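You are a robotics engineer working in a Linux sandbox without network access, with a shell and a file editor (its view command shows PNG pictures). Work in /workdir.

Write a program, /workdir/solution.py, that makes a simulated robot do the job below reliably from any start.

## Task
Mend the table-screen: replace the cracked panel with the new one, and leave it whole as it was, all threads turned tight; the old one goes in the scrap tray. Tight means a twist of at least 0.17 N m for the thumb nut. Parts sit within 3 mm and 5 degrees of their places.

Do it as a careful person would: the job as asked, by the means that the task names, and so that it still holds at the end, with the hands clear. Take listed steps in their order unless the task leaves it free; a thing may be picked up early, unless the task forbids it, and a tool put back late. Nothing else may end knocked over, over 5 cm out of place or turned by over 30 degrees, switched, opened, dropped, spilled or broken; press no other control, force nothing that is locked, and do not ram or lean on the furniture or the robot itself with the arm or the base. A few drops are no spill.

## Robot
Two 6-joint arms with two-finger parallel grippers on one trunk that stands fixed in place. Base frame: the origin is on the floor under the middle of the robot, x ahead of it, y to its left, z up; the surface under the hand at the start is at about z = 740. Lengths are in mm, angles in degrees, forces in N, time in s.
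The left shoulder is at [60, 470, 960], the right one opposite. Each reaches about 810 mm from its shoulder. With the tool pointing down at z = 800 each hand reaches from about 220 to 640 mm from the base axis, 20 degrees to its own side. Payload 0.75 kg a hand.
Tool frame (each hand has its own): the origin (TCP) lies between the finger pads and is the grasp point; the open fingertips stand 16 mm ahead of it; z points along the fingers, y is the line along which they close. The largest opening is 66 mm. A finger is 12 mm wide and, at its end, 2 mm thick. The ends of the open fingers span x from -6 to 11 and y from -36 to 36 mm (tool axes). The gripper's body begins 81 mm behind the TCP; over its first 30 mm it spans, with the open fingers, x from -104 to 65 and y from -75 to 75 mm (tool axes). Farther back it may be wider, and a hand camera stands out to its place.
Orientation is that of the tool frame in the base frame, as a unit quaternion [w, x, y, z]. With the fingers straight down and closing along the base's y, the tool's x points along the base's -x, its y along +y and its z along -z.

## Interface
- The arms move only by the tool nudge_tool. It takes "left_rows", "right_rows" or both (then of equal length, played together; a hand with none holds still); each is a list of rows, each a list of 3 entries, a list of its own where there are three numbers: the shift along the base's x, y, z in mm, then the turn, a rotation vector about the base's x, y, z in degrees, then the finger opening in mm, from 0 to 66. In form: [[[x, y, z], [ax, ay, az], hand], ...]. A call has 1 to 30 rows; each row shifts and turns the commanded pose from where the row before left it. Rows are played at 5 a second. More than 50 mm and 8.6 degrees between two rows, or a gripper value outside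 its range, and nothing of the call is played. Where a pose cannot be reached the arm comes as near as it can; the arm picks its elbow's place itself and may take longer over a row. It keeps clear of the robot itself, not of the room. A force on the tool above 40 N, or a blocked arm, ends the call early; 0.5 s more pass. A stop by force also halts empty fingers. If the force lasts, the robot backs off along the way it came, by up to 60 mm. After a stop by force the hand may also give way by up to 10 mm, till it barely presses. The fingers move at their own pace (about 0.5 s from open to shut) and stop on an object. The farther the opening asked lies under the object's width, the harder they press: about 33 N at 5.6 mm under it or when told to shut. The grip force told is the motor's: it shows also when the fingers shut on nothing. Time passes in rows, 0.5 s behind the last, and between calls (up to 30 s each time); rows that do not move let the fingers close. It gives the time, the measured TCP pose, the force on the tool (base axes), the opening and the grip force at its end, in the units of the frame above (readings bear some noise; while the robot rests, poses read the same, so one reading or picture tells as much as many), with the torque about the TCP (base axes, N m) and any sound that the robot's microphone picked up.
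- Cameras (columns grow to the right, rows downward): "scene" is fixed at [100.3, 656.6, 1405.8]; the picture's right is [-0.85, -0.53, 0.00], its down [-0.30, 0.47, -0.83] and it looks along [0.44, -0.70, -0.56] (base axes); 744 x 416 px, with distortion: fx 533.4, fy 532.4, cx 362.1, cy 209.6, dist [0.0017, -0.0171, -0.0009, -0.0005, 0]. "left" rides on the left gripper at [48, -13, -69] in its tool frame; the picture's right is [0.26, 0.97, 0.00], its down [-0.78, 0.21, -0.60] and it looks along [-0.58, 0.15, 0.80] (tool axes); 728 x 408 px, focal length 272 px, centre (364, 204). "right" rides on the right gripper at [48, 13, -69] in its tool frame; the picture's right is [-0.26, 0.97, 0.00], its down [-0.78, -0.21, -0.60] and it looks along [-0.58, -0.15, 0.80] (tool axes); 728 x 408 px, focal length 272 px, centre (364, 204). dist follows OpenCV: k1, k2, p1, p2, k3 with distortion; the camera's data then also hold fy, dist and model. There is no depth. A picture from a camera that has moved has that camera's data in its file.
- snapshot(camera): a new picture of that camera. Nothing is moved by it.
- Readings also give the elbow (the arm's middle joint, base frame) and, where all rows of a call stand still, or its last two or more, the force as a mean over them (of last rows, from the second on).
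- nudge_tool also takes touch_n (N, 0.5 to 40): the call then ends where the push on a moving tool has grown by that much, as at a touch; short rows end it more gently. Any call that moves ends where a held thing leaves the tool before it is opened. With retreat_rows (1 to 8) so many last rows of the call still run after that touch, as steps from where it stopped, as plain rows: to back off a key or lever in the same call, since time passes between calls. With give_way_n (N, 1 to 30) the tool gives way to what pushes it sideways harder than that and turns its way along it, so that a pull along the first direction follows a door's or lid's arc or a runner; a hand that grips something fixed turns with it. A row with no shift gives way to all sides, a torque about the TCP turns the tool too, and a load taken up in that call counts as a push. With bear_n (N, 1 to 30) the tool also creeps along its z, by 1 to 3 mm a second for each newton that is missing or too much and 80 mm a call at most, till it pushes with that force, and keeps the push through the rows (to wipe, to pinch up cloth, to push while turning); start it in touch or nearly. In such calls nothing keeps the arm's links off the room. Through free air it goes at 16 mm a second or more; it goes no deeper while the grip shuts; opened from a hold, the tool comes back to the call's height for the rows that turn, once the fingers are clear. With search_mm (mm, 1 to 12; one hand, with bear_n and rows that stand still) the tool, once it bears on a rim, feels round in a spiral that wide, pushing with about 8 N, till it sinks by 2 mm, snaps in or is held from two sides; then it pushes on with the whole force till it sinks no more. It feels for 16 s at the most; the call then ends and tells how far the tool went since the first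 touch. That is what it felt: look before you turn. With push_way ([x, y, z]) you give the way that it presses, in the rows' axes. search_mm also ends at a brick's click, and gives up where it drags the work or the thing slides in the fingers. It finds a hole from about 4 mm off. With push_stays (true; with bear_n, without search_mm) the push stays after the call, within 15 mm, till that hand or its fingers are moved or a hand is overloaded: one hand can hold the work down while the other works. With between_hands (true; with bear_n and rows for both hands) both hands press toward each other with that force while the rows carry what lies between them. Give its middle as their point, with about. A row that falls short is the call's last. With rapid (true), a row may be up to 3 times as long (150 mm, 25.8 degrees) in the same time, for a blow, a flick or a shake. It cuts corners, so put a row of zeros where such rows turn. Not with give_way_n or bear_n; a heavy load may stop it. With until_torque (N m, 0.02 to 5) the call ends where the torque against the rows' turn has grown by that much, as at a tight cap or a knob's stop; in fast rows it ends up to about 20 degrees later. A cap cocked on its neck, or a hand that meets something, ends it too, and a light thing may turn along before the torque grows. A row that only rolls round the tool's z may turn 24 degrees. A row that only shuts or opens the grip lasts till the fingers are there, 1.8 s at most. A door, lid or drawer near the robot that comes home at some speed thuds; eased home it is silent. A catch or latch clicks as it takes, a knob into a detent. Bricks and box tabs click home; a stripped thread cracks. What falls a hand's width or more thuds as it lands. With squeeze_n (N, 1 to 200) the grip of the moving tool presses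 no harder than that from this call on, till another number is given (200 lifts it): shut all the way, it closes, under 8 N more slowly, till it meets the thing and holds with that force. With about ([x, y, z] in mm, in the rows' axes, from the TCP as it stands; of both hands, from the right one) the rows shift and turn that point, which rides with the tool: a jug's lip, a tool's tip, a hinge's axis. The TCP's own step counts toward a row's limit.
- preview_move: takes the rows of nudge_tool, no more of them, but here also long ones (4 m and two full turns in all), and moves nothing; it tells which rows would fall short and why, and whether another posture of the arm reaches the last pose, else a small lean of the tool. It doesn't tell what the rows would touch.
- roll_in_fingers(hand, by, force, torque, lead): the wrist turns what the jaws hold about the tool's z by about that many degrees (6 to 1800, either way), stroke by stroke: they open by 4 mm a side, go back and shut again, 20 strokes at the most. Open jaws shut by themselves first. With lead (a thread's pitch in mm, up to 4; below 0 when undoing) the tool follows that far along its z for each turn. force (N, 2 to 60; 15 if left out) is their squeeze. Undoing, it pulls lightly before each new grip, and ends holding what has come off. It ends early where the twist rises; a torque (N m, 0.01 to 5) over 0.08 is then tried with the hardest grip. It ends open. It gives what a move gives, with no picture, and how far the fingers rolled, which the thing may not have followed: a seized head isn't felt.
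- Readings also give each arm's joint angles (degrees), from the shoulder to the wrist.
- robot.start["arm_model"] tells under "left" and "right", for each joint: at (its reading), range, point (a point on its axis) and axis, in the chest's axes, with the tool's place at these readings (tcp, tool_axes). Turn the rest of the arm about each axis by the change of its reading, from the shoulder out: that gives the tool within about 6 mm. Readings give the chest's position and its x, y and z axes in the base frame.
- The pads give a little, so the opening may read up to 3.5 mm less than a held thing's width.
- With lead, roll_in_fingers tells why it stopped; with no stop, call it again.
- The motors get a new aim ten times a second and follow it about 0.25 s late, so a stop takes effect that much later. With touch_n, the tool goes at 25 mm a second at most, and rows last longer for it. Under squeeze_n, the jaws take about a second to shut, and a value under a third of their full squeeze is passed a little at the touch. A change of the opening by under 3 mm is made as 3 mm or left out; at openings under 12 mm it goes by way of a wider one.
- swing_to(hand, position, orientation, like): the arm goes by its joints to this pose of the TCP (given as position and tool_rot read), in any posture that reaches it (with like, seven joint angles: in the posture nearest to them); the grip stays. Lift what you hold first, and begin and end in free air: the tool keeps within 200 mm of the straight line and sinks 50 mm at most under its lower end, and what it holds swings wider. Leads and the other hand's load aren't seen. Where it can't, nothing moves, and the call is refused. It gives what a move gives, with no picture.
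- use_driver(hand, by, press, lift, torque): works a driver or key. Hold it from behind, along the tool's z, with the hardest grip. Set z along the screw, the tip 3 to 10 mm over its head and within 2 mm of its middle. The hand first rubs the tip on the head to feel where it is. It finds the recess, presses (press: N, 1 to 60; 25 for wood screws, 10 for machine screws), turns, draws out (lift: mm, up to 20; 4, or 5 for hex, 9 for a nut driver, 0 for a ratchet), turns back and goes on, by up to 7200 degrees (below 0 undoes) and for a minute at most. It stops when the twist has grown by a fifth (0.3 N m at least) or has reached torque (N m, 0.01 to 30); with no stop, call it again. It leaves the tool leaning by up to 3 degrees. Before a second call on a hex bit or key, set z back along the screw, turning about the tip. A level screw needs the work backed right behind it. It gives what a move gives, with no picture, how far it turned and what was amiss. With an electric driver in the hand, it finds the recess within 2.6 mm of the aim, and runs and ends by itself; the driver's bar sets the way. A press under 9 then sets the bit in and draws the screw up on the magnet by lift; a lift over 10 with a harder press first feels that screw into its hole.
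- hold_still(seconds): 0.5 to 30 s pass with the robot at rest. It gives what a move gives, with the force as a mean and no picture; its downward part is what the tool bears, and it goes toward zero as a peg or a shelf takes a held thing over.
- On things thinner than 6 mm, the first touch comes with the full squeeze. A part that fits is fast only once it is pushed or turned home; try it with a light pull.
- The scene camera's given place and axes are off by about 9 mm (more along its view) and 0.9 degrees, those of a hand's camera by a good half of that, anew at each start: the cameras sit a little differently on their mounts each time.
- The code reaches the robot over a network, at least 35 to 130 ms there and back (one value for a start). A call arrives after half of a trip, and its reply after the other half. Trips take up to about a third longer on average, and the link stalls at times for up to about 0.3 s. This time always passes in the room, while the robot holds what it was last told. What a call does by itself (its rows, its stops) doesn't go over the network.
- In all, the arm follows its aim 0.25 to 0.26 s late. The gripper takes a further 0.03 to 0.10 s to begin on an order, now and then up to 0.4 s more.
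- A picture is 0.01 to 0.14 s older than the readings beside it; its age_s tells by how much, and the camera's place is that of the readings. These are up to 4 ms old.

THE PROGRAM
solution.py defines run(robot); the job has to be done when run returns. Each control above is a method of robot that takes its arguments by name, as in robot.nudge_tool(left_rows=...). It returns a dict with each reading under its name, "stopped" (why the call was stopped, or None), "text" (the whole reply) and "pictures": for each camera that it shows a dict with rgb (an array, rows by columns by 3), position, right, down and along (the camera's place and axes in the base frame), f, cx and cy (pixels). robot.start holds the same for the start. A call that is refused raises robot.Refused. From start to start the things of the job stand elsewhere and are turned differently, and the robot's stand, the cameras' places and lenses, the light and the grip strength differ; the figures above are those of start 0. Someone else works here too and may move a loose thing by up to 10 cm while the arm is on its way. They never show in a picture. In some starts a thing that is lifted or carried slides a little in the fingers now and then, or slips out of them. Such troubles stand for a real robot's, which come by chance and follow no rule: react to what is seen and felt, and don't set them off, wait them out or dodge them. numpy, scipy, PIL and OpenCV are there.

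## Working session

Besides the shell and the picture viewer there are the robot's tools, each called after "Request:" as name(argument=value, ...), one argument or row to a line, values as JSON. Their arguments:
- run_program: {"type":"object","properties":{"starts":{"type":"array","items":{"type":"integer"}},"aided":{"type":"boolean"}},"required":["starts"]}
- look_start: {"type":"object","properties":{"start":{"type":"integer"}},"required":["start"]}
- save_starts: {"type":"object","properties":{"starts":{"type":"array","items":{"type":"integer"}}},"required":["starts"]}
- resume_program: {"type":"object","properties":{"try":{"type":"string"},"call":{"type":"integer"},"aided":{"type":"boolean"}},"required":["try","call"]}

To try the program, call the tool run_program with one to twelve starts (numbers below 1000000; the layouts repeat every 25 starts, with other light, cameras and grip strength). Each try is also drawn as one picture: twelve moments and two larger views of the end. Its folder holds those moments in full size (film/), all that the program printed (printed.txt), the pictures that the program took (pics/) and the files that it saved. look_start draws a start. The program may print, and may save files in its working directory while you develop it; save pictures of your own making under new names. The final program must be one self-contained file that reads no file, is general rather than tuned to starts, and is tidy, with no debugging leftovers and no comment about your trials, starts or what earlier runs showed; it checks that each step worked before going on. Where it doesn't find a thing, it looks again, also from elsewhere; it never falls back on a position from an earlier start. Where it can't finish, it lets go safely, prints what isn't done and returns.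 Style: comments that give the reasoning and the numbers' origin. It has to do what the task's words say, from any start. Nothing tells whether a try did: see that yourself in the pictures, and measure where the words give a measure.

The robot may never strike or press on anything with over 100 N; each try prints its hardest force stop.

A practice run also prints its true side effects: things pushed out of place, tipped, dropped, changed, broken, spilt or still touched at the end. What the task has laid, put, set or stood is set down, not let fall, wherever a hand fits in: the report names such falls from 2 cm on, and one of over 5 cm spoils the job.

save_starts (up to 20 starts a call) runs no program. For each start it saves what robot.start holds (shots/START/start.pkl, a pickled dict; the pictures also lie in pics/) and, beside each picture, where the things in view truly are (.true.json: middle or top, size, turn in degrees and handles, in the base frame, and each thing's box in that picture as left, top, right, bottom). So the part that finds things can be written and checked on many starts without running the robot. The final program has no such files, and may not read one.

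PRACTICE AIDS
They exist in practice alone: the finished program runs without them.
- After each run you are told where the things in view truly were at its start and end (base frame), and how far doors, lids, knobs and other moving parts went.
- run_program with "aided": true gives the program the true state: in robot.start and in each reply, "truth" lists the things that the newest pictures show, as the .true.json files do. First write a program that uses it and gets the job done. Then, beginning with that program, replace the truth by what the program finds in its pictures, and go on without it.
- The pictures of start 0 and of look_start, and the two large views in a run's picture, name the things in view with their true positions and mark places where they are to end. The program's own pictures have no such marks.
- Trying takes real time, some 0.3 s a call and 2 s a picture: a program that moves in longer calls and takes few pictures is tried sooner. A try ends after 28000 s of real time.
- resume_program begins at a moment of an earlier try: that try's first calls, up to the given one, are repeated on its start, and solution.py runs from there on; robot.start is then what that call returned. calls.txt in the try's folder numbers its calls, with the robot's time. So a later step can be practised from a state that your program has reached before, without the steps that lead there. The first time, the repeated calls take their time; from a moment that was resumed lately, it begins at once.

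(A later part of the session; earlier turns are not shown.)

```bash
cd /workdir; cat src/f_work.py
```

```text
# ---------------------------------------------------------------------------------------------
# Looking, travelling, picking and placing
# ---------------------------------------------------------------------------------------------
def eye_pose(camera, target, heading, pitch, distance):
    """The tool's pose that has the target 20 degrees over the picture's middle, clear of the fingers."""
    sight = turn(UP * heading) @ turn([0, pitch, 0])
    axes = sight @ turn([0, -20, 0]) @ np.array([[0, 0, 1], [1, 0, 0], [0, 1, 0]])
    return pose(target - distance * sight[:, 0], axes) @ inv(camera.mount)


def room(tool, load, obstacles, spare=0):
    """The least gap round a hand's solids (tool frame) at this pose, the table included, which it may touch."""
    moving = [(prism, tool @ frame) for prism, frame in load]
    lowest = min(apply(frame, prism.corners)[:, 2].min() for prism, frame in moving)
    return min(clearance(moving, obstacles) - spare, lowest - TABLE + 2)


def hand(opening):
    return [(prism, np.eye(4)) for prism in gripper_shape(round(opening))]


def table_grid(middle, half, step=10.0):
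    """Places on the table round a point, as far as the arms can reach."""
    x, y = np.meshgrid(*(np.arange(m - h, m + h + 1, step) for m, h in zip(middle, half)))
    return np.c_[x.ravel(), y.ravel(), np.full(x.size, TABLE)][x.ravel() < 650]


class Worker:
    """The two arms among the things."""

    def __init__(self, robot, things):
        self.arms = [Arm(robot, "left"), Arm(robot, "right")]
        self.scene = Scene(robot, self.arms, things)

    def other(self, arm):
        return self.arms[arm is self.arms[0]]

    def held(self, arm):
        return next((thing for thing in self.scene.things if thing.parent is arm), None)

    def by_nearness(self, point):
        return sorted(self.arms, key=lambda arm: norm(arm.shoulder - point))

    # -- travelling --

    def load(self, arm):
        things = [thing for thing in self.scene.things if thing.rides_on(arm)]
        to_tool = inv(arm.world())
        return hand(arm.width) + [(prism, to_tool @ frame) for prism, frame in self.scene.solids(things)]

    def obstacles(self, arm, *but):
        things = [thing for thing in self.scene.things if not any(map(thing.rides_on, (arm, *but)))]
        return self.scene.solids(things, [self.other(arm)]) + [(PLATFORM, np.eye(4))]

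    @staticmethod
    def home(arm):
        """High up on the arm's own side, out of the other arm's way."""
        return pose((240, 330 * arm.side, 1080), DOWN)

    @staticmethod
    def raised(arm, tool, by):
        """The pose so much higher, drawn toward the shoulder as far as the reach demands."""
        tool = shifted(tool, UP * by)
        for _ in range(20):
            if arm.stretch(tool) > REACH:
                inward = (arm.shoulder - tool[:3, 3]) * [1, 1, 0]
                tool = shifted(tool, 10 * inward / norm(inward))
        return tool

    def route(self, arm, goal, spare=25.0):
        """A path to the goal that keeps so far from everything (less only over its ends), or None."""
        here, load, obstacles = arm.world(), self.load(arm), self.obstacles(arm)
        ends = [(tool[:3, 3], min(room(tool, load, obstacles), spare) - 3) for tool in (here, goal)]

        def clear(q):
            tool = arm.tool_at(q)
            need = min(spare, *(gap + 0.15 * norm((tool[:3, 3] - place) * [1, 1, 0.1]) for place, gap in ends))
            return room(tool, load, obstacles) >= need

        def exits(tool):
            """Ways out of a tight spot: up, or first toward the robot, or first back along the fingers."""
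            starts = [[], [shifted(tool, (-50, 0, 0))], [tool @ pose(-UP * 50)]]
            ways = [start + [self.raised(arm, (start or [tool])[0], by)] * (by > 0)
                    for start in starts for by in (0, 60, 170)]
            ways = [[arm.posture(stop) for stop in way] for way in ways]
            return [way for way in ways if all(q is not None for q in way)]

        def length(stops):
            return sum(15 + norm((b - a) * [1, 1, 1, 0.3, 0.3, 0.1]) for a, b in zip([arm.q] + stops, stops))

        end = arm.posture(goal)
        if end is None:
            return None
        ways = [out + middle + over[::-1] + [end] for out in exits(here) for over in exits(goal)
                for middle in ([], [arm.posture(self.home(arm))])]
        legs = {}
        for stops in sorted(ways, key=length):
            path = [arm.q]
            for start, stop in zip([arm.q] + stops, stops):
                key = (*start, *stop)
                if key not in legs:
                    leg = arm.joint_path(start, stop)
                    free = all(clear(q) and clear((q + last) / 2) for q, last in zip(leg, [start] + leg))
                    legs[key] = leg if free else None
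                if legs[key] is None:
                    break
                path += legs[key]
            else:
                return path[1:]
        return None

    def travel(self, arm, goal):
        path = self.route(arm, goal) or self.route(arm, goal, 8)
        if path is None:
            raise Trouble(f"the {arm.name} arm has no free way to {np.round(goal[:3, 3])}")
        arm.follow(path)

    def retire(self, arm):
        if norm(between(arm.world(), self.home(arm))) > 30:
            self.travel(arm, self.home(arm))

    # -- looking --

    def face(self, arm, target, heading=0.0, pitch=52.0, distance=340.0, keep_out=(), thing=None):
        """Take the hand to where it sees the target as nearly like this as it can. False if nowhere.

        If the target is a thing, no other one may hide it.
        """
        load, obstacles = self.load(arm), self.obstacles(arm) + list(keep_out)
        others = self.scene.solids([other for other in self.scene.things
                                    if thing and not other.rides_on(thing) and other.shape[0].paint != NOTHING])
        changes = product((0, 15, -15, 30, -30, 50, -50, 75, -75), (0, 10, -10, 22), (0, 50, -50, 110))
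        for change in sorted(changes, key=lambda c: norm(np.divide(c, (25, 12, 60)))):
            tool = eye_pose(arm.camera, target, *np.add((heading, pitch, distance), change))
            eye = inv(tool @ arm.camera.mount)
            rays = apply(eye, target + 15 * np.r_[np.eye(3), -np.eye(3)[:2]])
            if (arm.stretch(tool) < REACH and room(tool, load, obstacles) > 35
                    and first_hit([(prism, eye @ frame) for prism, frame in others], rays)[0].min() > 0.92
                    and arm.posture(tool) is not None):
                path = self.route(arm, tool)
                if path is not None:
                    arm.follow(path)
                    return True
        return False

    @staticmethod
    def good_side(thing):
        """The heading from which to look at a thing: a thin plate shows best from 45 degrees."""
        return wrap(yaw_of(thing.world()) + 45, 90) if thing.breadth < 5 else 0.0

    def spot(self, arm, thing, near=None):
        """Seek a thing on the table from where the hand is. Gives its likely place and if it is sure."""
        shot = self.scene.shoot(arm)
        places = table_grid((420, 0), (220, 650), 14) if near is None else table_grid(near[:2], (140, 140))
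        where, area, shown = self.scene.guess(arm, shot, thing, places)
        if area < 60:
            return None, False
        where = self.scene.shelved(arm, thing, where)
        lies = NUT_LIES[1::3] if thing.fallen else [np.eye(4)]
        found = shown > 0.85 and any(self.scene.confirm(arm, shot, thing, where @ lie) for lie in lies)
        if found:
            self.scene.note_table(arm, shot)
        return apply(thing.world() if found else where, thing.middle), found

    def search(self, thing):
        """Find a thing on the table: where it is thought to be, and else along the whole table."""
        hint, aims = None, []
        if thing.placed():
            hint, heading = apply(thing.world(), thing.middle), self.good_side(thing)
            aims = [(hint, wrap(heading + more, 135)) for more in (0, 45, -45)]
        aims += [(np.array([400, y, TABLE + 50]), 0) for y in (0, 250, -250, 450, -450)]
        for count, (target, heading) in enumerate(aims):
            arms = sorted(self.by_nearness(target), key=lambda arm: self.held(arm) is not None)
            near = hint if count == 0 else None
            # What is glimpsed at a picture's border, or edge-on, is then looked at squarely.
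            for _ in range(3):
                arm = next((arm for arm in arms if self.make_way(arm)
                            and self.face(arm, target, heading, thing=None if near is None else thing)), None)
                if arm is None:
                    break
                near, found = self.spot(arm, thing, near)
                if found and norm(near - target) < 90 and not thing.edge_on(arm):
                    return arm
                heading = self.good_side(thing) if found else wrap(heading + 40, 135)
                if near is None:
                    break
                target = near
        raise Trouble(f"the {thing.name} is nowhere to be seen")

    def make_way(self, arm):
        """Send the other arm home, if it is free to go."""
        if self.held(self.other(arm)) is None:
            self.retire(self.other(arm))
        return True

    def see(self, arm, *things):
        """Look at these things and at all that they stand on. Raises Trouble if they aren't there."""
        roots = list(dict.fromkeys(thing.root() for thing in things))
        if self.scene.look(arm, *roots):
            return
        for root in roots:
            self.scene.unsettle(root, 8, 6)
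        if not self.scene.look(arm, *roots):
            raise Trouble(f"the {' or the '.join(root.name for root in roots)} isn't seen where it should be")

    def locate(self, arm, thing, distance=300.0):
        """Make sure of where a thing is, with this arm if it can, as someone may have moved it."""
        root = thing.root()
        self.make_way(arm)
        if root.placed():
            self.scene.unsettle(root, 3, 2)
            if (self.face(arm, apply(root.world(), root.middle), self.good_side(root), distance=distance, thing=root)
                    and self.scene.look(arm, root)):
                self.scene.note_table(arm, self.scene.shot)
                return
        self.search(root)
        self.make_way(arm)

    def study(self, nut):
        """See from close by and from three sides how a fallen nut lies."""
        scene, marks, views = self.scene, 0, 0
        for heading, pitch in ((-45, 50), (45, 50), (0, 65)):
            target = apply(nut.world(), nut.middle)
            for arm in self.by_nearness(target):
                if self.make_way(arm) and self.face(arm, target, heading, pitch, 150, thing=nut):
                    shot = scene.shoot(arm)
                    more, poses = scene.rate_lies(arm, shot, nut)
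                    marks, views = marks + more, views + 1
                    scene.put(nut, None, poses[marks.argmax()], [0.01] * 6)
                    scene.unsettle(nut, 3, 5)
                    scene.fit(arm, shot, [nut])
                    log('lie', marks.argmax(), np.sort(marks)[-4:], np.argsort(marks)[-4:], truth('thumb nut'))
                    break
        if np.max(marks) <= SURE_OF_NUT * views:
            raise Trouble(f"the {nut.name} isn't seen well enough to tell how it lies")

    # -- picking and placing --

    def reach_round(self, arm, thing, grip, opening, heights):
        """Bring the open fingers down round a thing, looking at it from each of these heights."""
        self.make_way(arm)
        arm.grip(opening)
        for count, height in enumerate(heights):
            goal = thing.world() @ grip @ pose(-UP * height)
            if count == 0:
                self.travel(arm, goal)
            else:
                arm.line(goal, 60)
            self.scene.unsettle(thing.root(), 2, 1)
            self.see(arm, thing)
        arm.line(thing.world() @ grip, 40)
        arm.settle(thing.world() @ grip, 1.0)

    def clasp(self, arm, thing, width, force=200):
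        """Shut the fingers on a thing, which reads up to 3.5 mm thinner than it is."""
        arm.grip(0, force)
        if not np.min(width) - 4.5 < arm.width < np.max(width) + 2:
            raise Trouble(f"the fingers shut to {arm.width} mm on the {thing.name}")

    def take(self, arm, thing, grip):
        """From now on, reckon the pose of a thing in the fingers from the hand's."""
        self.scene.hand_over(thing, arm, [1, 1, 1, 1, 1, 1])
        # The pads centre the thing between them and turn it square to themselves.
        twist = turn_of(thing.pose[:3, :3] @ grip[:3, :3]) * [0, 1, 0]
        thing.pose = pose(apply(thing.pose, grip[:3, 3]) * [1, 0, 1], turn(twist)) @ inv(grip)

    def bring(self, arm, where):
        """The tool's pose that has the held thing there."""
        return where @ inv(self.held(arm).pose)

    def rise(self, arm, by, speed=80.0):
        arm.line(shifted(arm.world(), UP * by), speed, learn=self.held(arm) is None)

    @staticmethod
    def back_off(arm, by):
        arm.line(arm.world() @ pose(-UP * by), 80)

    def bare_gap(self):
        """For each cell of the table's map, the way to the nearest one that isn't known to be bare."""
        return 10 * cv2.distanceTransform(np.uint8(self.scene.bare > 0.5), cv2.DIST_L2, 5) - 5

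    def on_bare(self, gaps, points):
        cell = (points[..., :2] - self.scene.cells[0, 0, :2]) / 10
        return map_coordinates(gaps, np.moveaxis(cell, -1, 0), order=1)
```

```bash
cd /workdir; sed -n 1,420p src/g_job.py
```

```text
# ---------------------------------------------------------------------------------------------
# The job
# ---------------------------------------------------------------------------------------------
FINGERTIP = np.array([3.5, 0, TIP])  # the middle of the shut fingers' ends
NUT_GRIP = pose((0, 0, TIP + 3.5), DOWN)  # fingertips just under the nut's twelve-sided head
NUT_WIDE, RAIL_WIDE, POST_WIDE, PANEL_WIDE = 25.0, 24.0, 21.5, 6.0
NUT_OPEN, RAIL_OPEN, PANEL_OPEN = 36, 44, 30
NUT_FREE = 158.0  # six turns of 1 mm over the rail the nut leaves the thread
LEAN = 40         # leaning so far over a nut, the gripper's body is still 8 mm clear of the table
STROKE = 168.0    # the last joint turns this far either way
# The twist read at a tight nut: the task's 0.17 N m, 0.04 for the wrist's own friction, 0.04 for the
# hand's weight on the nut, and a margin. The fingers only slip round the nut at about 0.55.
TIGHT = 0.32


def edge_grips(height, offsets, leans):
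    """Grips across an upright plate with the fingertips at this height, the most upright first.

    The hand leans within the plate's plane, which gives it up to 100 mm more reach. Its camera
    is kept on the upper side.
    """
    choices = sorted(product(offsets, leans, (1, -1)), key=lambda c: 1.5 * c[0] + c[1])
    return [pose((0, side * offset, height), turn([-side * lean, 0, 0]) @ turn(UP * 90 * side) @ DOWN)
            @ pose(-FINGERTIP) for offset, lean, side in choices]


def nut_grips(nut):
    """Grips on a nut as it lies, in groups by how far the fingers are off its axis.

    The last group takes a nut that lies on its rim by the faces, only to bring it into the open.
    """
    where, groups = nut.world(), {}
    axis = where[:3, 2]
    heading = np.degrees(np.arctan2(axis[1], axis[0]))
    yaws = range(0, 360, 30) if tilt_of(where) < 20 else heading + np.add.outer((0, 20, -20), range(0, 360, 90)).ravel()
    for yaw, lean in product(sorted(yaws, key=lambda yaw: abs(wrap(yaw))), range(-LEAN, LEAN + 1, 10)):
        # The fingertips go 4 mm past the middle of the head, but stay 3 mm over what it lies on.
        tool = pose(apply(where, HEAD), turn(UP * yaw) @ turn([0, lean, 0]) @ DOWN) @ pose(4 * UP - FINGERTIP)
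        tool = shifted(tool, UP * max(0, nut.lowest() + 3 - apply(tool, [(-2, 0, TIP), (9, 0, TIP)])[:, 2].min()))
        across, off = abs(tool[:3, 1] @ axis), np.degrees(np.arccos(np.clip(-tool[:3, 2] @ axis, -1, 1)))
        if off < 3 and axis[2] > 0.99:
            groups.setdefault(0, []).append(upright(0, 0, 0, yaw - yaw_of(where)) @ NUT_GRIP)
        elif across < 0.4 or across > 0.9:
            groups.setdefault(round(off / 10 + 3 * across + 20 * (across > 0.9)), []).append(inv(where) @ tool)
    return [groups[key] for key in sorted(groups)]


RAIL_GRIPS = edge_grips(3.5, (0,), (0, 10, 20, 30))
POST_GRIPS = edge_grips(95, (79,), (50, 60, 70))
PANEL_GRIPS = edge_grips(PANEL_HIGH - 25, (0, 15, 30), (0, 10, 20, 30))
PANEL_OUT = POST_TOP - BASE_TOP  # the panel is out of its grooves when it has risen so far
RAIL_OUT = STUD_TOP - POST_TOP   # and the rail off the studs
HALF_TURN = upright(0, 0, 0, 180)


class Job(Worker):
    def __init__(self, robot):
        self.stand = Thing("screen", stand_shape(), yaws=range(-81, 90, 9))
        self.rail = Thing("rail", rail_shape())
        self.nuts = [Thing(f"{side} thumb nut", nut_shape(), yaws=[0]) for side in ("left", "right")]
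        self.old = Thing("cracked panel", panel_shape())
        self.new = Thing("new panel", panel_shape(), pose(UP * HOLDER_FLOOR), range(0, 180, 6))
        self.holder = Thing("holder", holder_shape())
        self.tray = Thing("scrap tray", tray_shape())
        self.leaflet = Thing("leaflet", leaflet_shape())
        super().__init__(robot, [self.stand, self.rail, *self.nuts, self.old, self.new,
                                 self.holder, self.tray, self.leaflet])
        self.seats = {self.rail: pose(UP * POST_TOP), self.old: pose(UP * BASE_TOP), self.new: pose(UP * BASE_TOP),
                      self.nuts[0]: pose((0, STUD_Y, RAIL_TOP)), self.nuts[1]: pose((0, -STUD_Y, RAIL_TOP))}
        for thing in (self.rail, self.old, *self.nuts):
            self.scene.put(thing, self.stand, self.seats[thing], [0.1, 0.1, 0.1, 0.3, 0.3, 0.15])
        self.scene.put(self.holder, self.new, np.eye(4), [0.01] * 6)
        for nut in self.nuts:
            nut.shelves = [self.stand, self.holder]
        self.screen_home, self.tight = None, set()
        self.surveyed = self.shaken = self.scrapped = False

    # -- survey --

    def calibrate(self):
        """Find each camera's true mount from its own fingers, seen wide and half open."""
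        start = self.scene.robot.start
        for arm in self.arms:
            shots = [(start["pictures"][arm.name]["rgb"], arm.width)]
            arm.swing(arm.posture(self.home(arm)))
            for opening in (24, 50):
                arm.grip(opening)
                shots.append((self.scene.robot.snapshot(camera=arm.name)["pictures"][arm.name]["rgb"], arm.width))
            arm.grip(66)
            arm.camera.calibrate(shots)

    def survey(self):
        scene, stand = self.scene, self.stand
        first = self.search(stand)
        scene.put(self.leaflet, None, stand.world(), [0.01] * 6)
        # Each arm sees the screen from two sides, which tells how far its joints' readings are off.
        # These pictures also show the bare table before the screen, and where to seek the rest.
        hints = {self.tray: (0, None), self.new: (0, None)}
        for arm in (first, self.other(first)):
            for aim, heading, pitch in (((-90, 0, 40), -80 * arm.side, 50), (stand.middle, 0, 70)):
                self.make_way(arm)
                if self.face(arm, apply(stand.world(), aim), heading, pitch, 360) and scene.look(arm, stand):
                    scene.note_table(arm, scene.shot)
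                    for thing, (best, _) in hints.items():
                        where, area, shown = scene.guess(arm, scene.shot, thing, table_grid((420, 0), (220, 650), 16))
                        if area * shown > best:
                            hints[thing] = area * shown, where
        self.screen_home = stand.world()
        scene.put(self.leaflet, None, self.screen_home, [0.01] * 6)
        for thing, (_, where) in hints.items():
            thing.pose = where
            self.search(thing)
        # Wherever the screen stands, there is table.
        scene.bare[stand.shape[0].gap(apply(inv(stand.world()), scene.cells + UP * 10)) < 25] = 1
        self.surveyed = True

    def search(self, thing):
        """Where someone else has moved the screen, that is its place from now on."""
        before = thing.pose
        arm = super().search(thing)
        if thing is self.stand and self.surveyed:
            self.screen_home = thing.world() @ inv(before) @ self.screen_home
        return arm

    # -- reach --

    def strain(self):
        """How far the arms have to stretch at most, for the nuts and the panels' ways out and in."""
        top = self.stand.world() @ pose(UP * (POST_TOP + 14))
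        arms = [self.by_nearness(thing.world()[:3, 3])[0] for thing in (self.tray, self.holder)]
        return max([min(arm.stretch(top @ grip) for grip in PANEL_GRIPS) for arm in arms]
                   + [self.nut_arm(nut).stretch(self.over_stud(nut)) for nut in self.nuts])

    def parking_plan(self):
        """Places for the parts that are still to come off or are in a hand, or None.

        Where room is scarce, the long rail has to have the first pick.
        """
        hands = {}
        for thing in (*self.nuts, self.rail):
            if thing.parent in self.arms:
                hands[thing] = thing.parent, inv(thing.pose)
            elif thing.parent is self.old.parent is self.stand:
                hands[thing] = self.rail_hand() if thing is self.rail else (self.nut_arm(thing), NUT_GRIP)
        for order in (list(hands), list(hands)[::-1]):
            plan, taken = {}, []
            for thing in order:
                arm, grip = hands[thing]
                where = plan[thing] = self.parking(arm, thing, grip, taken)
                if where is None:
                    break
                taken += [(prism, where) for prism in thing.shape]
                taken += [(prism, where @ grip) for prism in gripper_shape(RAIL_OPEN) if prism.middle[2] > 0]
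            else:
                return plan
        return None

    def choose(self, thing, grips, places, opening, arms=None, but=(), spare=0):
        """The first arm and grip that can have a thing at all these poses, with room for the hand."""
        for arm in arms or self.by_nearness(places[0][:3, 3]):
            obstacles = self.scene.solids([other for other in self.scene.things
                                           if not any(map(other.rides_on, (thing, *but, *self.arms)))])
            obstacles.append((PLATFORM, np.eye(4)))
            for short_of, grip in product((25, spare), grips):
                tools = [place @ grip for place in places]
                if (all(arm.stretch(tool) < REACH - short_of for tool in tools)
                        and all(arm.posture(tool) is not None for tool in tools)
                        and all(room(tool, hand(opening), obstacles, spare) > 2
                                for tool in tools + [tools[0] @ pose(-UP * 45)])):
                    return arm, grip
        raise Trouble(f"no grip on the {thing.name} is within reach")

    def place_for_screen(self, suits):
        """The nearest place on the table to which the screen can slide and at which it suits."""
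        stand, here, gaps = self.stand, self.stand.world(), self.bare_gap()
        others = self.scene.solids([thing for thing in self.scene.things
                                    if not thing.rides_on(stand) and thing is not self.leaflet])
        places = [shifted(self.leaflet.world(), shift) for shift in product(range(-160, 21, 10), range(-100, 101, 10), [0])]
        try:
            for where in [here] + sorted(places, key=lambda where: norm((where - here)[:3, 3])):
                stand.pose = where
                way = [(stand.shape[2], shifted(where, part * (here - where)[:3, 3])) for part in (0, 0.25, 0.5, 0.75)]
                if suits() and (where is here or (self.on_bare(gaps, apply(where, [(-30, 0, 0)]))[0] > 10
                                                  and clearance(way, others, 6) >= 6)):
                    return where
        finally:
            stand.pose = here
        raise Trouble("there is no place where the arms reach all of the screen")

    def slide_screen(self, where, arms):
        """Take the screen by a post and slide it to this place. The hand keeps hold of it."""
        stand = self.stand
        for arm in arms:
            with suppress(Trouble):
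                own_side = [grip for grip in POST_GRIPS if grip[1, 3] * arm.side > 0]
                _, grip = self.choose(stand, own_side, [stand.world(), where], RAIL_OPEN, [arm])
                break
        else:
            raise Trouble("no post of the screen is within reach")
        self.locate(arm, stand)
        self.reach_round(arm, stand, grip, RAIL_OPEN, (50,))
        self.clasp(arm, stand, POST_WIDE)
        self.take(arm, stand, grip)
        beyond = np.zeros(3)
        for _ in range(4):
            # Only the place and the turn about the vertical are changed, so the base stays flat.
            here = stand.world()
            slide = upright(*where[:2, 3], 0, yaw_of(where)) @ inv(upright(*here[:2, 3], 0, yaw_of(here)))
            way = (where - here)[:3, 3] * [1, 1, 0]
            if norm(way) < 5 and abs(yaw_of(slide)) < 5:
                break
            # The screen's drag holds the soft arm back, so it is aimed beyond, by what was missed so far.
            beyond += way * min(0.7, (8 if beyond.any() else 4) / max(norm(way), 1))
            arm.line(shifted(slide @ arm.world(), beyond), 30, learn=False)
            self.scene.loosen(stand, on_table(1, 2))
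            self.see(arm, stand)
            log('slid', short(stand.world()), 'to', short(where))
        arm.relax()
        return arm

    def move_screen(self, where):
        self.leave(self.slide_screen(where, self.by_nearness(self.tray.world()[:3, 3])))

    def draw_near(self):
        """Bring the screen to where the arms reach all of it, and have room to park its parts."""
        self.move_screen(self.place_for_screen(lambda: self.strain() < REACH - 8 and self.parking_plan() is not None))

    def leave(self, arm):
        """Let go of a thing that stands on the table, back off and see that it stands there."""
        thing = self.held(arm)
        where = thing.world()
        arm.relax()
        arm.grip(RAIL_OPEN)
        self.scene.put(thing, None, upright(*where[:2, 3], TABLE, yaw_of(where)), on_table(3, 2))
        self.back_off(arm, 50)
        if not thing.fallen:
            self.see(arm, thing)

    @staticmethod
    def lie_for(thing, grip):
        """How a thing is to be set down: upright, or a fallen nut as nearly so as the hand can lean."""
        if not thing.fallen:
            return np.eye(4)
        turns = {lean: turn([0, lean, 0]) @ DOWN @ grip[:3, :3].T for lean in range(-LEAN, LEAN + 1, 2)}
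        return resting(thing.shape, turns[max(turns, key=lambda lean: turns[lean][2, 2] - abs(lean) / 1e4)])

    def regrips(self, arm, nut, where):
        """If a nut that this hand sets down so can be taken on from there: by the best grips, or the next."""
        if arm is self.nut_arm(nut) and not nut.fallen:
            return True
        lying, rights_itself = Thing(nut.name, nut.shape), where[2, 2] > np.cos(35 * RAD)
        lying.pose = upright(*where[:2, 3], TABLE, 0) if rights_itself else where
        grips = sum(nut_grips(lying)[:1 if rights_itself else 2], [])
        arms = [self.nut_arm(nut)] if rights_itself else self.arms
        with suppress(Trouble):
            return self.choose(nut, grips, [lying.pose], NUT_OPEN, arms, spare=8)
        return False

    def parking(self, arm, thing, grip, taken):
        """The best pose on bare table at which this hand can set a thing down, or None."""
        scene, gaps, lie = self.scene, self.bare_gap(), self.lie_for(thing, grip)
        # Beyond the tray the table may end, and a wooden floor looks just like it.
        x, y = scene.cells[..., 0], scene.cells[..., 1]
        places = scene.cells[(gaps > 15) & (x < self.leaflet.world()[0, 3] + 30)
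                             & (y > self.tray.world()[1, 3]) & (y < self.holder.world()[1, 3] + 170)]
        others = [other for other in scene.things if other is not thing and other.parent not in self.arms]
        obstacles = scene.solids(others) + taken + [(PLATFORM, np.eye(4))]
        outline = np.concatenate([prism.points[::12] for prism in thing.shape] + [apply(grip, [(3, 25, TIP), (3, -25, TIP)])])
        palm = np.array(list(product(np.linspace(-104, 65, 6), np.linspace(-75, 75, 6), [-81])))
        options = []
        for yaw in (0, 90, 180, -90) if thing is self.rail else range(0, 360, 45):
            # All places are first judged at once, by a few points of the thing and the hand.
            turned = upright(0, 0, 0, yaw) @ lie
            wrist = apply(turned @ grip, (0, 0, -arm.hand_length)) + UP * 60
            edge = self.on_bare(gaps, places[:, None] + apply(turned, outline)).min(1)
            fit = np.flatnonzero((edge > 6) & (norm(places + wrist - arm.shoulder, axis=1) < REACH - 10))
            points = places[fit, None] + apply(turned, np.r_[outline, apply(grip, palm)])
            free = np.min([prism.gap(apply(inv(frame), points)).min(1) for prism, frame in obstacles], 0)
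            # A good place is near, has room, isn't hidden behind the screen nor right at the shoulder.
            cost = (norm(places[fit] - thing.world()[:3, 3], axis=1)
                    + 8 * np.maximum(20 - edge[fit], 0) + 8 * np.maximum(25 - free, 0)
                    + 300 * (places[fit, 0] > self.stand.world()[0, 3])
                    + 2 * np.maximum(300 - norm((places[fit] - arm.shoulder)[:, :2], axis=1), 0))
            options += [(cost[k], *places[fit[k]], yaw) for k in np.flatnonzero(free > 10)]
        for _, *place in sorted(options):
            where = upright(*place) @ lie
            solids = [(prism, where) for prism in thing.shape] + [(prism, where @ grip) for prism in gripper_shape(RAIL_OPEN)]
            if (clearance(solids, obstacles, 10) >= 10 and arm.smooth([shifted(where @ grip, UP * 45), where @ grip])
                    and (thing is self.rail or self.regrips(arm, thing, where))):
                return where
        return None

    def park(self, arm):
        thing = self.held(arm)
        if thing in self.nuts and not thing.fallen:
            thing.pose = pose(thing.pose[:3, 3], inv(NUT_GRIP)[:3, :3])  # a round thing has no turn of its own
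        plan = self.parking_plan()
        if plan is None:
            raise Trouble(f"there is no bare place for the {thing.name}")
        where = plan[thing]
        log('park at', short(where))
        self.travel(arm, shifted(self.bring(arm, where), UP * 45))
        arm.line(shifted(self.bring(arm, where), UP * (12 if thing in self.nuts else 20)), 60)
        touched = arm.touch_down(self.bring(arm, where), 10)
        log('touch at', short(thing.world()))
        # It may have slid in the fingers, by as much as they overlap it, and so touch that much sooner.
        if not touched or thing.lowest() > TABLE + (10 if thing in self.nuts else 22):
            self.scene.bare[norm(self.scene.cells - where[:3, 3], axis=2) < 60] = 0
            self.rise(arm, 55)
            raise Trouble(f"there is no bare table under the {thing.name}")
        thing.fallen = where[2, 2] < np.cos(15 * RAD)
        self.leave(arm)

    # -- nuts --

    def nut_pose(self, arm, nut):
        """The grip on a nut with the hand turned as it is."""
        return upright(*nut.world()[:3, 3], yaw_of(arm.world() @ pose(axes=DOWN))) @ NUT_GRIP

    def nut_height(self, nut):
        return (inv(self.stand.world()) @ nut.world())[2, 3]

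    def over_stud(self, nut):
        """The hand's pose with the nut 12 mm over the tip of its stud."""
        return self.stand.world() @ shifted(self.seats[nut], UP * 25) @ NUT_GRIP

    def nut_arm(self, nut):
        return min(self.arms, key=lambda arm: arm.stretch(self.over_stud(nut)))

    def wind_back(self, arm, nut, way):
        """Open, turn the hand back for a stroke this way round, and centre it on the nut anew."""
        arm.grip(NUT_OPEN)
        arm.roll(-way * STROKE)
        # Each stroke drags the light screen along by about 1 mm and half a degree.
        self.scene.loosen(self.stand, on_table(2, 2))
        self.scene.loosen(nut, [0, 0, 0, 0.1, 0.1, 1])
        self.see(arm, nut)
        arm.settle(self.nut_pose(arm, nut), 0.9)

    def break_loose(self, arm, nut):
        """The first stroke. It takes about as much twist as spins the light screen on the table.

        So the hand bears down on the nut, and a look after 16 degrees tells which of them turns.
        """
        self.clasp(arm, nut, NUT_WIDE)
        start, grip, yaw = arm.aim[5], arm.world(), yaw_of(self.stand.world())
        for press in (4, 7, 10):
            arm.line(shifted(grip, -UP * press), 20, learn=False, ease=False)
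            arm.roll(start - arm.spin * 16)
            self.scene.loosen(self.stand, on_table(1, 5), nut.world())
            self.see(arm, nut)
            log('loosen', press, short(self.stand.world()), arm.twist)
            if abs(wrap(yaw_of(self.stand.world()) - yaw)) < 4:
                arm.roll(-arm.spin * STROKE)
                arm.relax()
                return
        raise Trouble(f"the screen turns along with the {nut.name}")

    def unscrew(self, nut):
        arm = self.nut_arm(nut)
        way = -arm.spin
        self.locate(arm, nut)
        self.reach_round(arm, nut, NUT_GRIP, NUT_OPEN, (30,))
        for count in range(14):
            self.wind_back(arm, nut, way)
            free = self.nut_height(nut) > NUT_FREE - 1 and count >= 6
            log('stroke', count, '%.2f' % self.nut_height(nut), short(self.stand.pose))
            if count == 0:
                self.break_loose(arm, nut)
            else:
                self.clasp(arm, nut, NUT_WIDE, 12)
                arm.roll(way * STROKE)
            if free:
                break
        else:
            raise Trouble(f"the {nut.name} doesn't come off")
        self.clasp(arm, nut, NUT_WIDE)
        self.scene.put(nut, arm, inv(NUT_GRIP), [1.5, 1.5, 0.01, 1, 1, 1.5])
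        self.rise(arm, 19, 30)
        self.see(arm, nut, self.stand)
        return arm

    # -- rail and panels --

    def rail_hand(self):
        where = self.stand.world() @ self.seats[self.rail]
        return self.choose(self.rail, RAIL_GRIPS, [where, shifted(where, UP * 55)], RAIL_OPEN, but=self.nuts)

    def lift_rail(self):
        rail = self.rail
        arm, grip = self.rail_hand()
        self.locate(arm, rail)
        self.reach_round(arm, rail, grip, RAIL_OPEN, (50,))
        self.clasp(arm, rail, RAIL_WIDE)
        self.take(arm, rail, grip)
        self.rise(arm, 45, 30)
        self.see(arm, rail, self.stand)
        return arm

    def pull_old(self):
        old = self.old
        where = old.world()
        arms = self.by_nearness(self.tray.world()[:3, 3])[:1]
        arm, grip = self.choose(old, PANEL_GRIPS, [where, shifted(where, UP * (PANEL_OUT + 12))], PANEL_OPEN, arms)
        self.locate(arm, self.tray)
        self.locate(arm, old)
        self.reach_round(arm, old, grip, PANEL_OPEN, (50,))
        self.clasp(arm, old, PANEL_WIDE)
        self.take(arm, old, grip)
        self.rise(arm, PANEL_OUT + 12, 40)
        return arm

    def laying(self, arm, low, slope, flip, yaw):
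        """The tool's poses for laying the held panel in the tray with the fingers at this slope.

        The panel's far edge is set on the tray's floor. Then the fingers open, its near edge
        lies on the lower one, and that takes it down and slips out so low over the floor.
        """
        side = self.tray.world() @ upright(0, 0, 0, yaw)
        foot, outward = side @ pose((-71, 0, TRAY_FLOOR + 3)), side[:3, 0]
```

```bash
cd /workdir; sed -n 421,860p src/g_job.py
```

```text
        tool = self.bring(arm, foot @ pose(axes=turn([0, 90 - slope, 0])) @ flip)
        tips = apply(inv(foot) @ tool, FINGERTIP + np.outer([1, -1], [0, RAIL_OPEN / 2, 0]))
        x, _, z = tips[tips[:, 2].argmin()]
        down = (np.sqrt((PANEL_HIGH - 8) ** 2 - low ** 2) - x) * outward + (low - z) * UP
        # On the way the hand gives up its lean within the panel's plane, so that it gets lower.
        lean = np.degrees(np.arctan(tool[2, 0] / tool[2, 2]))
        steps = [(0, 0, 0), (0.5, 0, 0), (1, 0, 0), (1, 20, 0), (1, 22, 20), (1, 26, 60)]
        return [shifted(tool, down * part + outward * out + UP * up) @ pose(FINGERTIP, turn([0, lean * part, 0]))
                @ pose(-FINGERTIP) for part, out, up in steps]

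    def lay_in_tray(self, arm, sure=False):
        tray, panel = self.tray, self.held(arm)
        obstacles = self.obstacles(arm, tray) + [(prism, tray.world()) for prism in tray.shape[1:]]
        for manner in product(range(18, 50, 6), range(35, 71, 5), (np.eye(4), HALF_TURN), (90, -90)):
            way = self.laying(arm, *manner)
            hover = shifted(way[0], UP * 50)
            if all(room(tool, hand(RAIL_OPEN), obstacles) > 6 for tool in way) and arm.smooth([hover] + way):
                path = self.route(arm, hover)
                if path is not None:
                    break
        else:
            raise Trouble("the hand has no room over the scrap tray")
        log('laying', manner[:2], manner[3], [round(room(tool, hand(44), obstacles)) for tool in way])
        arm.follow(path)
        self.scene.unsettle(tray, 2, 1)
        if not self.scene.look(arm, tray) and not sure:
            # Either the tray has been moved, or the panel hides too much of it.
            self.retire(arm)
            self.locate(self.other(arm), tray)
            self.make_way(arm)
            return self.lay_in_tray(arm, True)
        way = self.laying(arm, *manner)
        arm.line(shifted(way[0], UP * 15), 40, learn=False)
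        arm.touch_down(way[0], 2)
        log('foot', short(inv(tray.world()) @ panel.world()))
        self.scene.put(panel, tray, inv(tray.world()) @ self.lying(panel.world()), [8, 0.3, 0.3, 0.5, 8, 8])
        arm.grip(RAIL_OPEN)
        for tool in (way[2], way[3], way[5]):
            arm.line(tool, 40, learn=False)
        self.locate(arm, tray)
        # The panel's face covers 0.55 of the tray's floor.
        floor = apply(inv(arm.world() @ arm.camera.mount) @ tray.world(), table_grid((0, 0), (100, 75), 5) - UP * (TABLE - 10))
        self.scrapped = sample(self.scene.shot.paint[CREAM], arm.camera.pixel(floor)).mean() > 0.3
        log('lies', sample(self.scene.shot.paint[CREAM], arm.camera.pixel(floor)).mean())

    @staticmethod
    def lying(leaning):
        """The pose of a leaning panel when it has sunk flat about its lower edge."""
        flat = leaning[:3, 2] * [1, 1, 0]
        flat /= norm(flat)
        face = UP * np.sign(leaning[2, 0])
        return pose((*leaning[:2, 3], TABLE + TRAY_FLOOR + 3), np.c_[face, np.cross(flat, face), flat])

    def fetch(self, thing, grips, opening, width, entry):
        """Pick up the new panel or the rail, by a grip with which the hand can also set it in."""
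        self.locate(self.by_nearness(thing.world()[:3, 3])[0], thing)
        where, seat = thing.world(), self.stand.world() @ self.seats[thing]
        options = []
        for flip in (np.eye(4), HALF_TURN):
            places = [where, shifted(where, UP * 60), seat @ flip, shifted(seat, UP * (entry + 14)) @ flip]
            with suppress(Trouble):
                arm, grip = self.choose(thing, grips, places, opening)
                roll = arm.posture(where @ grip)[5] - arm.posture(seat @ flip @ grip)[5]
                options.append((arm.stretch(where @ grip) + 3 * tilt_of(grip) + abs(roll) / 10, arm, grip))
        if not options:
            raise Trouble(f"no grip on the {thing.name} is within reach")
        _, arm, grip = min(options, key=lambda option: option[0])
        self.reach_round(arm, thing, grip, opening, (60,))
        self.clasp(arm, thing, width)
        if self.holder.parent is thing:
            self.scene.hand_over(self.holder, None, on_table(3, 2))
        self.take(arm, thing, grip)
        self.rise(arm, 45, 30)
        return arm

    def seat_for(self, arm, thing):
        """The thing's seat, turned whichever way round the hand reaches better."""
        seats = [self.seats[thing] @ flip for flip in (np.eye(4), HALF_TURN)]
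        return min(seats, key=lambda seat: arm.stretch(self.bring(arm, self.stand.world() @ seat)))

    def watch(self, arm, thing, seat):
        """Have the other hand's camera look on from two sides while this one sets a thing in."""
        helper, stand = self.other(arm), self.stand
        keep_out = [(prism, self.bring(arm, stand.world() @ shifted(seat, UP * height)))
                    for prism in gripper_shape(RAIL_OPEN) for height in (0, 60)]
        target = apply(stand.world(), (0, 25 * helper.side, POST_TOP - 10))
        helper.grip(66)
        self.scene.unsettle(stand, 2, 1)
        self.scene.unsettle(thing, 6, 5)
        if self.face(helper, target, yaw_of(stand.world()) + 15 * arm.side, 30, 250, keep_out):
            self.scene.look(helper, thing, stand)
        if not self.face(helper, target, yaw_of(stand.world()) + 60 * arm.side, 30, 250, keep_out):
            raise Trouble(f"the {helper.name} arm finds no place to look from")
        self.see(helper, thing, stand)

    def miss(self, thing, seat):
        """How far a thing is from its seat, in the screen's axes."""
        return between(seat, inv(self.stand.world()) @ thing.world())

    def set_in(self, arm):
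        """Lower the held rail onto its studs, or the held panel into its grooves."""
        thing, stand, helper = self.held(arm), self.stand, self.other(arm)
        seat = self.seat_for(arm, thing)
        # The round tips of the studs guide the rail. The panel has only 1 mm of play either way, so it
        # is tilted: its near corner goes in first, well inside, and is slid out to the groove's back.
        entry, tilt, inside, outside = (RAIL_OUT, 0, 0, 0) if thing is self.rail else (PANEL_OUT, 4, -4, 2.5)
        corners = np.array([[0, side * PANEL_HALF, seat[2, 3]] for side in (helper.side, arm.side)])

        def over(height, tilt=0, out=0, across=0, swing=0):
            """The tool's pose for the near corner at this height, and the far one raised or swung."""
            axes = turn([arm.side * tilt, 0, swing / (2 * PANEL_HALF * RAD)])
            corner = pose(corners[0] + [across, helper.side * out, height], axes)
            return self.bring(arm, stand.world() @ corner @ pose(-corners[0]) @ seat)

        def heights(shift):
            """Look how high both corners are, after the screen may have been pushed so far."""
            self.scene.loosen(thing, [1, 1, 0.5, 0.3, 0.5, 0.5])
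            self.scene.unsettle(stand, shift, shift / 2)
            self.see(helper, thing, stand)
            out = apply(inv(stand.world()) @ thing.world() @ inv(seat), corners)[:, 2] - seat[2, 3]
            log('seen', self.miss(thing, seat), out)
            return out

        # It is first held before the screen, as it may hang lower in the fingers than it was taken.
        self.make_way(arm)
        if not self.over_seat(thing):
            if arm.stretch(over(entry + 14)) > REACH + 3:
                self.retire(arm)
                self.leave(self.slide_screen(
                    self.place_for_screen(lambda: arm.stretch(over(entry + 14)) < REACH - 8), [helper]))
            self.travel(arm, over(entry + 14, across=-35))
        self.watch(arm, thing, seat)
        if not self.over_seat(thing):
            if arm.stretch(over(entry + 14)) > REACH + 3:
                raise Trouble(f"the {thing.name} has slid, and its seat is out of reach")
            arm.line(over(entry + 12, across=self.miss(thing, seat)[3]), 40)
            arm.line(over(entry + 12), 40)
        if heights(0.3).max() > entry - 4:
            # The camera tells the way across to about 1 mm; tries after the second go round that.
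            for across in (0, 0, 1.3, -1.3, 2.3, -2.3):
                arm.settle(over(entry + 5, tilt, inside, across), 0.8, 2)
                heights(0.3)
                arm.settle(over(entry + 5, tilt, inside, across), 0.6, 4)
                arm.line(over(entry - 6, tilt, inside, across), 12, learn=False)
                if heights(0.7)[0] < entry - 3:
                    break
            else:
                raise Trouble(f"the {thing.name} doesn't go in")
            for swing in (0, 0, 1.5, -1.5, 2.7, -2.7):
                arm.line(over(entry - 6, tilt, outside, 0, swing), 10, learn=False)
                arm.line(over(entry - 10, 0, 0.8 * outside, 0, swing), 6, learn=False)
                if heights(1).max() < entry - 5:
                    break
            else:
                arm.line(over(entry + 10), 20)
                raise Trouble(f"the {thing.name} goes in at one end only")
        for height in (entry / 2, -2, -8, -16):
            arm.line(over(min(height, self.miss(thing, seat)[5])), 30, learn=False)
            left = heights(2).max()
            if left < 2:
                break
        arm.relax()
        if left > 15:
            raise Trouble(f"the {thing.name} sticks half way in")
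        arm.grip(RAIL_OPEN)
        self.scene.put(thing, stand, shifted(seat, UP * left / 2), [0.5 + left / 4, 0.3, 0.3, 0.4, 0.6, 2 + left / 2])
        self.rise(arm, 50)
        self.see(helper, stand)
        log('free', self.miss(thing, seat))

    # -- nuts, going on --

    def fetch_nut(self, nut):
        """Pick a nut up, straight from above if it stands upright and in the open.

        Else it is taken with the hand leaning one way and parked with it leaning the other way,
        which turns it by up to 80 degrees each time.
        """
        arms = [self.nut_arm(nut), self.other(self.nut_arm(nut))]
        self.locate(arms[0], nut, 220)
        if nut.fallen:
            self.study(nut)
        places = [nut.world(), shifted(nut.world(), UP * 60)]
        for grips, opening in product(nut_grips(nut), (RAIL_OPEN, NUT_OPEN)):
            with suppress(Trouble):
                arm, grip = self.choose(nut, grips, places, opening, arms)
                break
        else:
            raise Trouble(f"no grip on the {nut.name} is within reach")
        log('grip', arm.name, opening, short(nut.world() @ grip), 'off', np.degrees(np.arccos(-grip[2, 2])))
        self.reach_round(arm, nut, grip, opening, (45, 20))
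        self.clasp(arm, nut, (NUT_HIGH, NUT_WIDE) if nut.fallen else NUT_WIDE)
        # The pads turn it square to themselves: they lie on its rim, or else on its faces.
        axis = grip[2, :3] * ([0, 1, 0] if arm.width < 19 and abs(grip[2, 1]) > 0.1 else [1, 0, 1])
        head = apply(inv(arm.world()) @ nut.world(), HEAD) * [1, 0, 1]
        axes = DOWN @ Rotation.align_vectors([DOWN @ axis], [UP])[0].as_matrix()
        self.scene.put(nut, arm, pose(head, axes) @ pose(-HEAD), [1, 1, 1, 1, 1, 1])
        nut.fallen = grip[2, 2] > -0.999
        self.rise(arm, 40)

    def start_nut(self, arm):
        """Slip the held nut over the tip of its stud, and give it a first turn under light pressure."""
        nut, stand = self.held(arm), self.stand

        def over(height):
            place = apply(stand.world() @ self.seats[nut], UP * (height - RAIL_TOP))
            return self.bring(arm, upright(*place, yaw_of(nut.world())))

        self.make_way(arm)
        self.travel(arm, self.over_stud(nut))
        self.scene.unsettle(stand, 2, 1)
        self.scene.unsettle(nut, 2.5, 3)
        self.see(arm, nut, stand)
        arm.roll(-arm.spin * STROKE)
        self.see(arm, nut, stand)
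        for attempt in range(6):
            arm.settle(over(STUD_TOP + 4), 0.8, 2)
            self.see(arm, nut, stand)
            log('hover', self.miss(nut, self.seats[nut]))
            arm.settle(over(STUD_TOP + 4), 0.5, 4)
            log('settled', self.miss(nut, self.seats[nut]))
            arm.line(over(NUT_FREE - 5), 12, learn=False, ease=False)
            log('lowered', self.miss(nut, self.seats[nut]))
            self.scene.loosen(stand, on_table(0.7, 0.5))
            self.scene.loosen(nut, [1, 1, 0, 0.3, 0.3, 1])
            self.see(arm, nut, stand)
            log('seen', self.miss(nut, self.seats[nut]))
            if self.nut_height(nut) < STUD_TOP - 3:
                break
        else:
            raise Trouble(f"the {nut.name} doesn't go onto its stud")
        self.scene.put(nut, stand, shifted(self.seats[nut], UP * (NUT_FREE - RAIL_TOP)), [0.1, 0.1, 0.1, 0.3, 0.3, 2])
        arm.roll(arm.spin * STROKE)
        arm.relax()
        self.run_down(arm, nut, NUT_FREE - 2.5)
        self.back_off(arm, 25)

    def run_down(self, arm, nut, height):
        """Spin a nut down to this height with a light grip. The hand ends open and wound back."""
        for count in range(12):
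            self.wind_back(arm, nut, arm.spin)
            log('stroke', count, '%.2f' % self.nut_height(nut), short(self.stand.world()))
            if self.nut_height(nut) < height:
                return
            # If three strokes haven't brought it down, it is pressed into its thread once more.
            if count % 3 == 2 and self.nut_height(nut) > NUT_FREE - 1.2:
                self.clasp(arm, nut, NUT_WIDE)
                arm.line(shifted(arm.world(), -UP * 5), 20, learn=False, ease=False)
                arm.roll(arm.spin * STROKE)
                arm.relax()
            else:
                self.clasp(arm, nut, NUT_WIDE, 12)
                arm.roll(arm.spin * STROKE)
        raise Trouble(f"the {nut.name} doesn't take its thread")

    def tighten(self, nut):
        """Screw a nut down with the hand of its own side, while the other hand holds the screen.

        Left to itself, the light screen spins round on the table at 0.13 N m.
        """
        arm = self.arms[self.nuts.index(nut)]
        helper = self.other(arm)
        self.slide_screen(self.place_for_screen(lambda: arm.stretch(self.over_stud(nut)) < REACH - 8), [helper])
        self.reach_round(arm, nut, NUT_GRIP, NUT_OPEN, (22,))
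        self.run_down(arm, nut, RAIL_TOP + 1.7)
        for _ in range(5):
            if self.turn_home(arm, nut):
                break
            self.wind_back(arm, nut, arm.spin)
        else:
            raise Trouble(f"the {nut.name} doesn't get tight")
        arm.relax()
        arm.grip(NUT_OPEN)
        self.see(arm, nut)
        log('tight at', self.nut_height(nut))
        if self.nut_height(nut) > RAIL_TOP + 2:
            raise Trouble(f"the {nut.name} is tight before it is down")
        self.tight.add(nut)
        self.back_off(arm, 22)
        self.leave(helper)

    def turn_home(self, arm, nut):
        """One stroke, step by step, with a look at the twist after each. True if the nut got tight.

        Once the nut bears on the rail, the twist grows by up to 0.02 N m a degree.
        """
        self.clasp(arm, nut, NUT_WIDE)
        last, step = 0.0, 3.0
        while arm.spin * arm.aim[5] + step < STROKE:
            arm.roll(arm.aim[5] + arm.spin * step)
            twist = abs(arm.twist)
            if twist > 0.1: log('twist %.3f q7 %.1f w %.1f' % (arm.twist, arm.q[5], arm.width), truth('thumb nut'))
            if min(twist, last) > TIGHT - 0.03 and twist + last > 2 * TIGHT:
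                return True
            last, step = twist, np.clip((TIGHT - twist) / 0.022, 1.5, 2 * step)
        return False

    # -- the order of the work --

    def seated(self, thing):
        return thing.parent is self.stand and thing.placed() and abs(self.miss(thing, self.seats[thing])[5]) < 3

    def over_seat(self, thing):
        return norm(self.miss(thing, self.seats[thing])[3:5]) < 10

    def at_home(self):
        """The screen has to end within 50 mm and 30 degrees of its place; this keeps well inside."""
        away = between(self.screen_home, self.stand.world())
        return norm(away[3:]) < 20 and norm(away[:3]) < 10

    def next_step(self):
        """What is due now, judged by where the parts are: a method and its arguments, or None."""
        stand, rail, old, new = self.stand, self.rail, self.old, self.new
        if self.shaken:
            return self.recover,
        if not self.surveyed:
            return self.survey,
        for arm in self.arms:
            thing = self.held(arm)
            if thing is old:
                return self.lay_in_tray, arm
            if thing is new or (thing is rail and new.parent is stand):
                return self.set_in, arm
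            if (thing in self.nuts and new.parent is rail.parent is stand and not thing.fallen
                    and arm.stretch(self.over_stud(thing)) < REACH + 3):
                return self.start_nut, arm
            if thing is not None:
                return self.park, arm
        for nut in self.nuts:
            if nut.fallen:
                return self.fetch_nut, nut
        whole = all(thing.parent is stand for thing in (new, rail, *self.nuts))
        if not whole and self.strain() > REACH - 1:
            return self.draw_near,
        if old.parent is stand:
            for nut in self.nuts:
                if nut.parent is stand:
                    return (self.draw_near,) if self.parking_plan() is None else (self.unscrew, nut)
            return (self.lift_rail,) if rail.parent is stand else (self.pull_old,)
        if not self.seated(new):
            return self.fetch, new, PANEL_GRIPS, PANEL_OPEN, PANEL_WIDE, PANEL_OUT
        if not self.seated(rail):
            return self.fetch, rail, RAIL_GRIPS, RAIL_OPEN, RAIL_WIDE, RAIL_OUT
        for nut in self.nuts:
            if nut.parent is not stand:
                return self.fetch_nut, nut
        # The nut that is nearer to its own arm comes first: the screen may have to slide for the other.
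        for arm, nut in sorted(zip(self.arms, self.nuts), key=lambda pair: pair[0].stretch(self.over_stud(pair[1]))):
            if nut not in self.tight:
                return self.tighten, nut
        return None if self.at_home() else (self.move_screen, self.screen_home)

    def recover(self):
        """After a trouble: stop pushing, open the empty hands, and see how things stand now."""
        scene, stand, slipped = self.scene, self.stand, None
        self.shaken = False
        for arm in self.arms:
            thing = self.held(arm)
            arm.relax()
            if thing is stand:
                with suppress(Trouble):
                    self.leave(arm)
            elif thing is not None and arm.width < 1.5:
                slipped, over_seat = thing, self.over_seat(thing)
                below = upright(*thing.world()[:2, 3], TABLE, yaw_of(thing.world())) @ thing.rest
                scene.put(thing, None, None if thing is self.old else below, on_table(30, 30))
                thing.fallen = thing in self.nuts
            if self.held(arm) is None:
                arm.grip(RAIL_OPEN)
        if not self.surveyed:
            return
        arm = next(arm for arm in self.by_nearness(stand.world()[:3, 3]) if self.held(arm) is None)
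        scene.unsettle(stand, 5, 5)
        self.locate(arm, stand)
        if slipped is not None and over_seat:
            # It may have slid back down its studs or grooves.
            elsewhere = slipped.pose
            scene.put(slipped, stand, self.seats[slipped], [0.3, 0.3, 0.3, 0.4, 0.4, 4])
            if scene.look(arm, stand) and scene.shares[slipped] > SURE:
                slipped.fallen = False
                return
            scene.put(slipped, None, elsewhere, on_table(30, 30))
        if slipped is self.rail:
            self.search(slipped)

    # -- the end --

    def let_go(self, arm):
        """Put away what the hand still holds, or at least lower it onto whatever is under it."""
        thing = self.held(arm)
        if thing not in (None, self.stand) and not self.over_seat(thing):
            with suppress(Trouble):
                (self.lay_in_tray if thing in (self.old, self.new) else self.park)(arm)
        if self.held(arm) is not None:
            with suppress(Trouble):
                arm.touch_down(shifted(arm.world(), UP * (TABLE - thing.lowest())), 5)
            arm.grip(RAIL_OPEN)
            self.scene.hand_over(thing, None, on_table(3, 3))
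            self.back_off(arm, 50)

    def undone(self):
        checks = {"the cracked panel isn't in the scrap tray": self.old.parent is self.tray and self.scrapped,
                  "the new panel isn't in the screen": self.seated(self.new),
                  "the rail isn't on the screen": self.seated(self.rail),
                  "the screen isn't at its place": not self.surveyed or self.at_home()}
        checks.update({f"the {nut.name} isn't tightened": nut in self.tight for nut in self.nuts})
        return [text for text, done in checks.items() if not done]


def run(robot):
    job = Job(robot)
    job.calibrate()
    # The job has some 22 steps. Each trouble costs two more, and each regrasp of a fallen nut too.
    troubles = 0
    for _ in range(70):
        try:
            step = job.next_step()
            if step is None:
                break
            begin_step(job, step)  # DEV
            step[0](*step[1:])
        except (Trouble, robot.Refused) as trouble:
            print(f"Trouble: {trouble}")
            note_trouble(job, trouble)  # DEV
            job.shaken, troubles = True, troubles + 1
            if troubles == 12:
                break
    for finish, arm in product((job.let_go, job.retire), job.arms):
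        with suppress(Trouble, robot.Refused):
            finish(arm)
    print("Not done: " + "; ".join(job.undone()) if job.undone() else "The screen is mended.")
```

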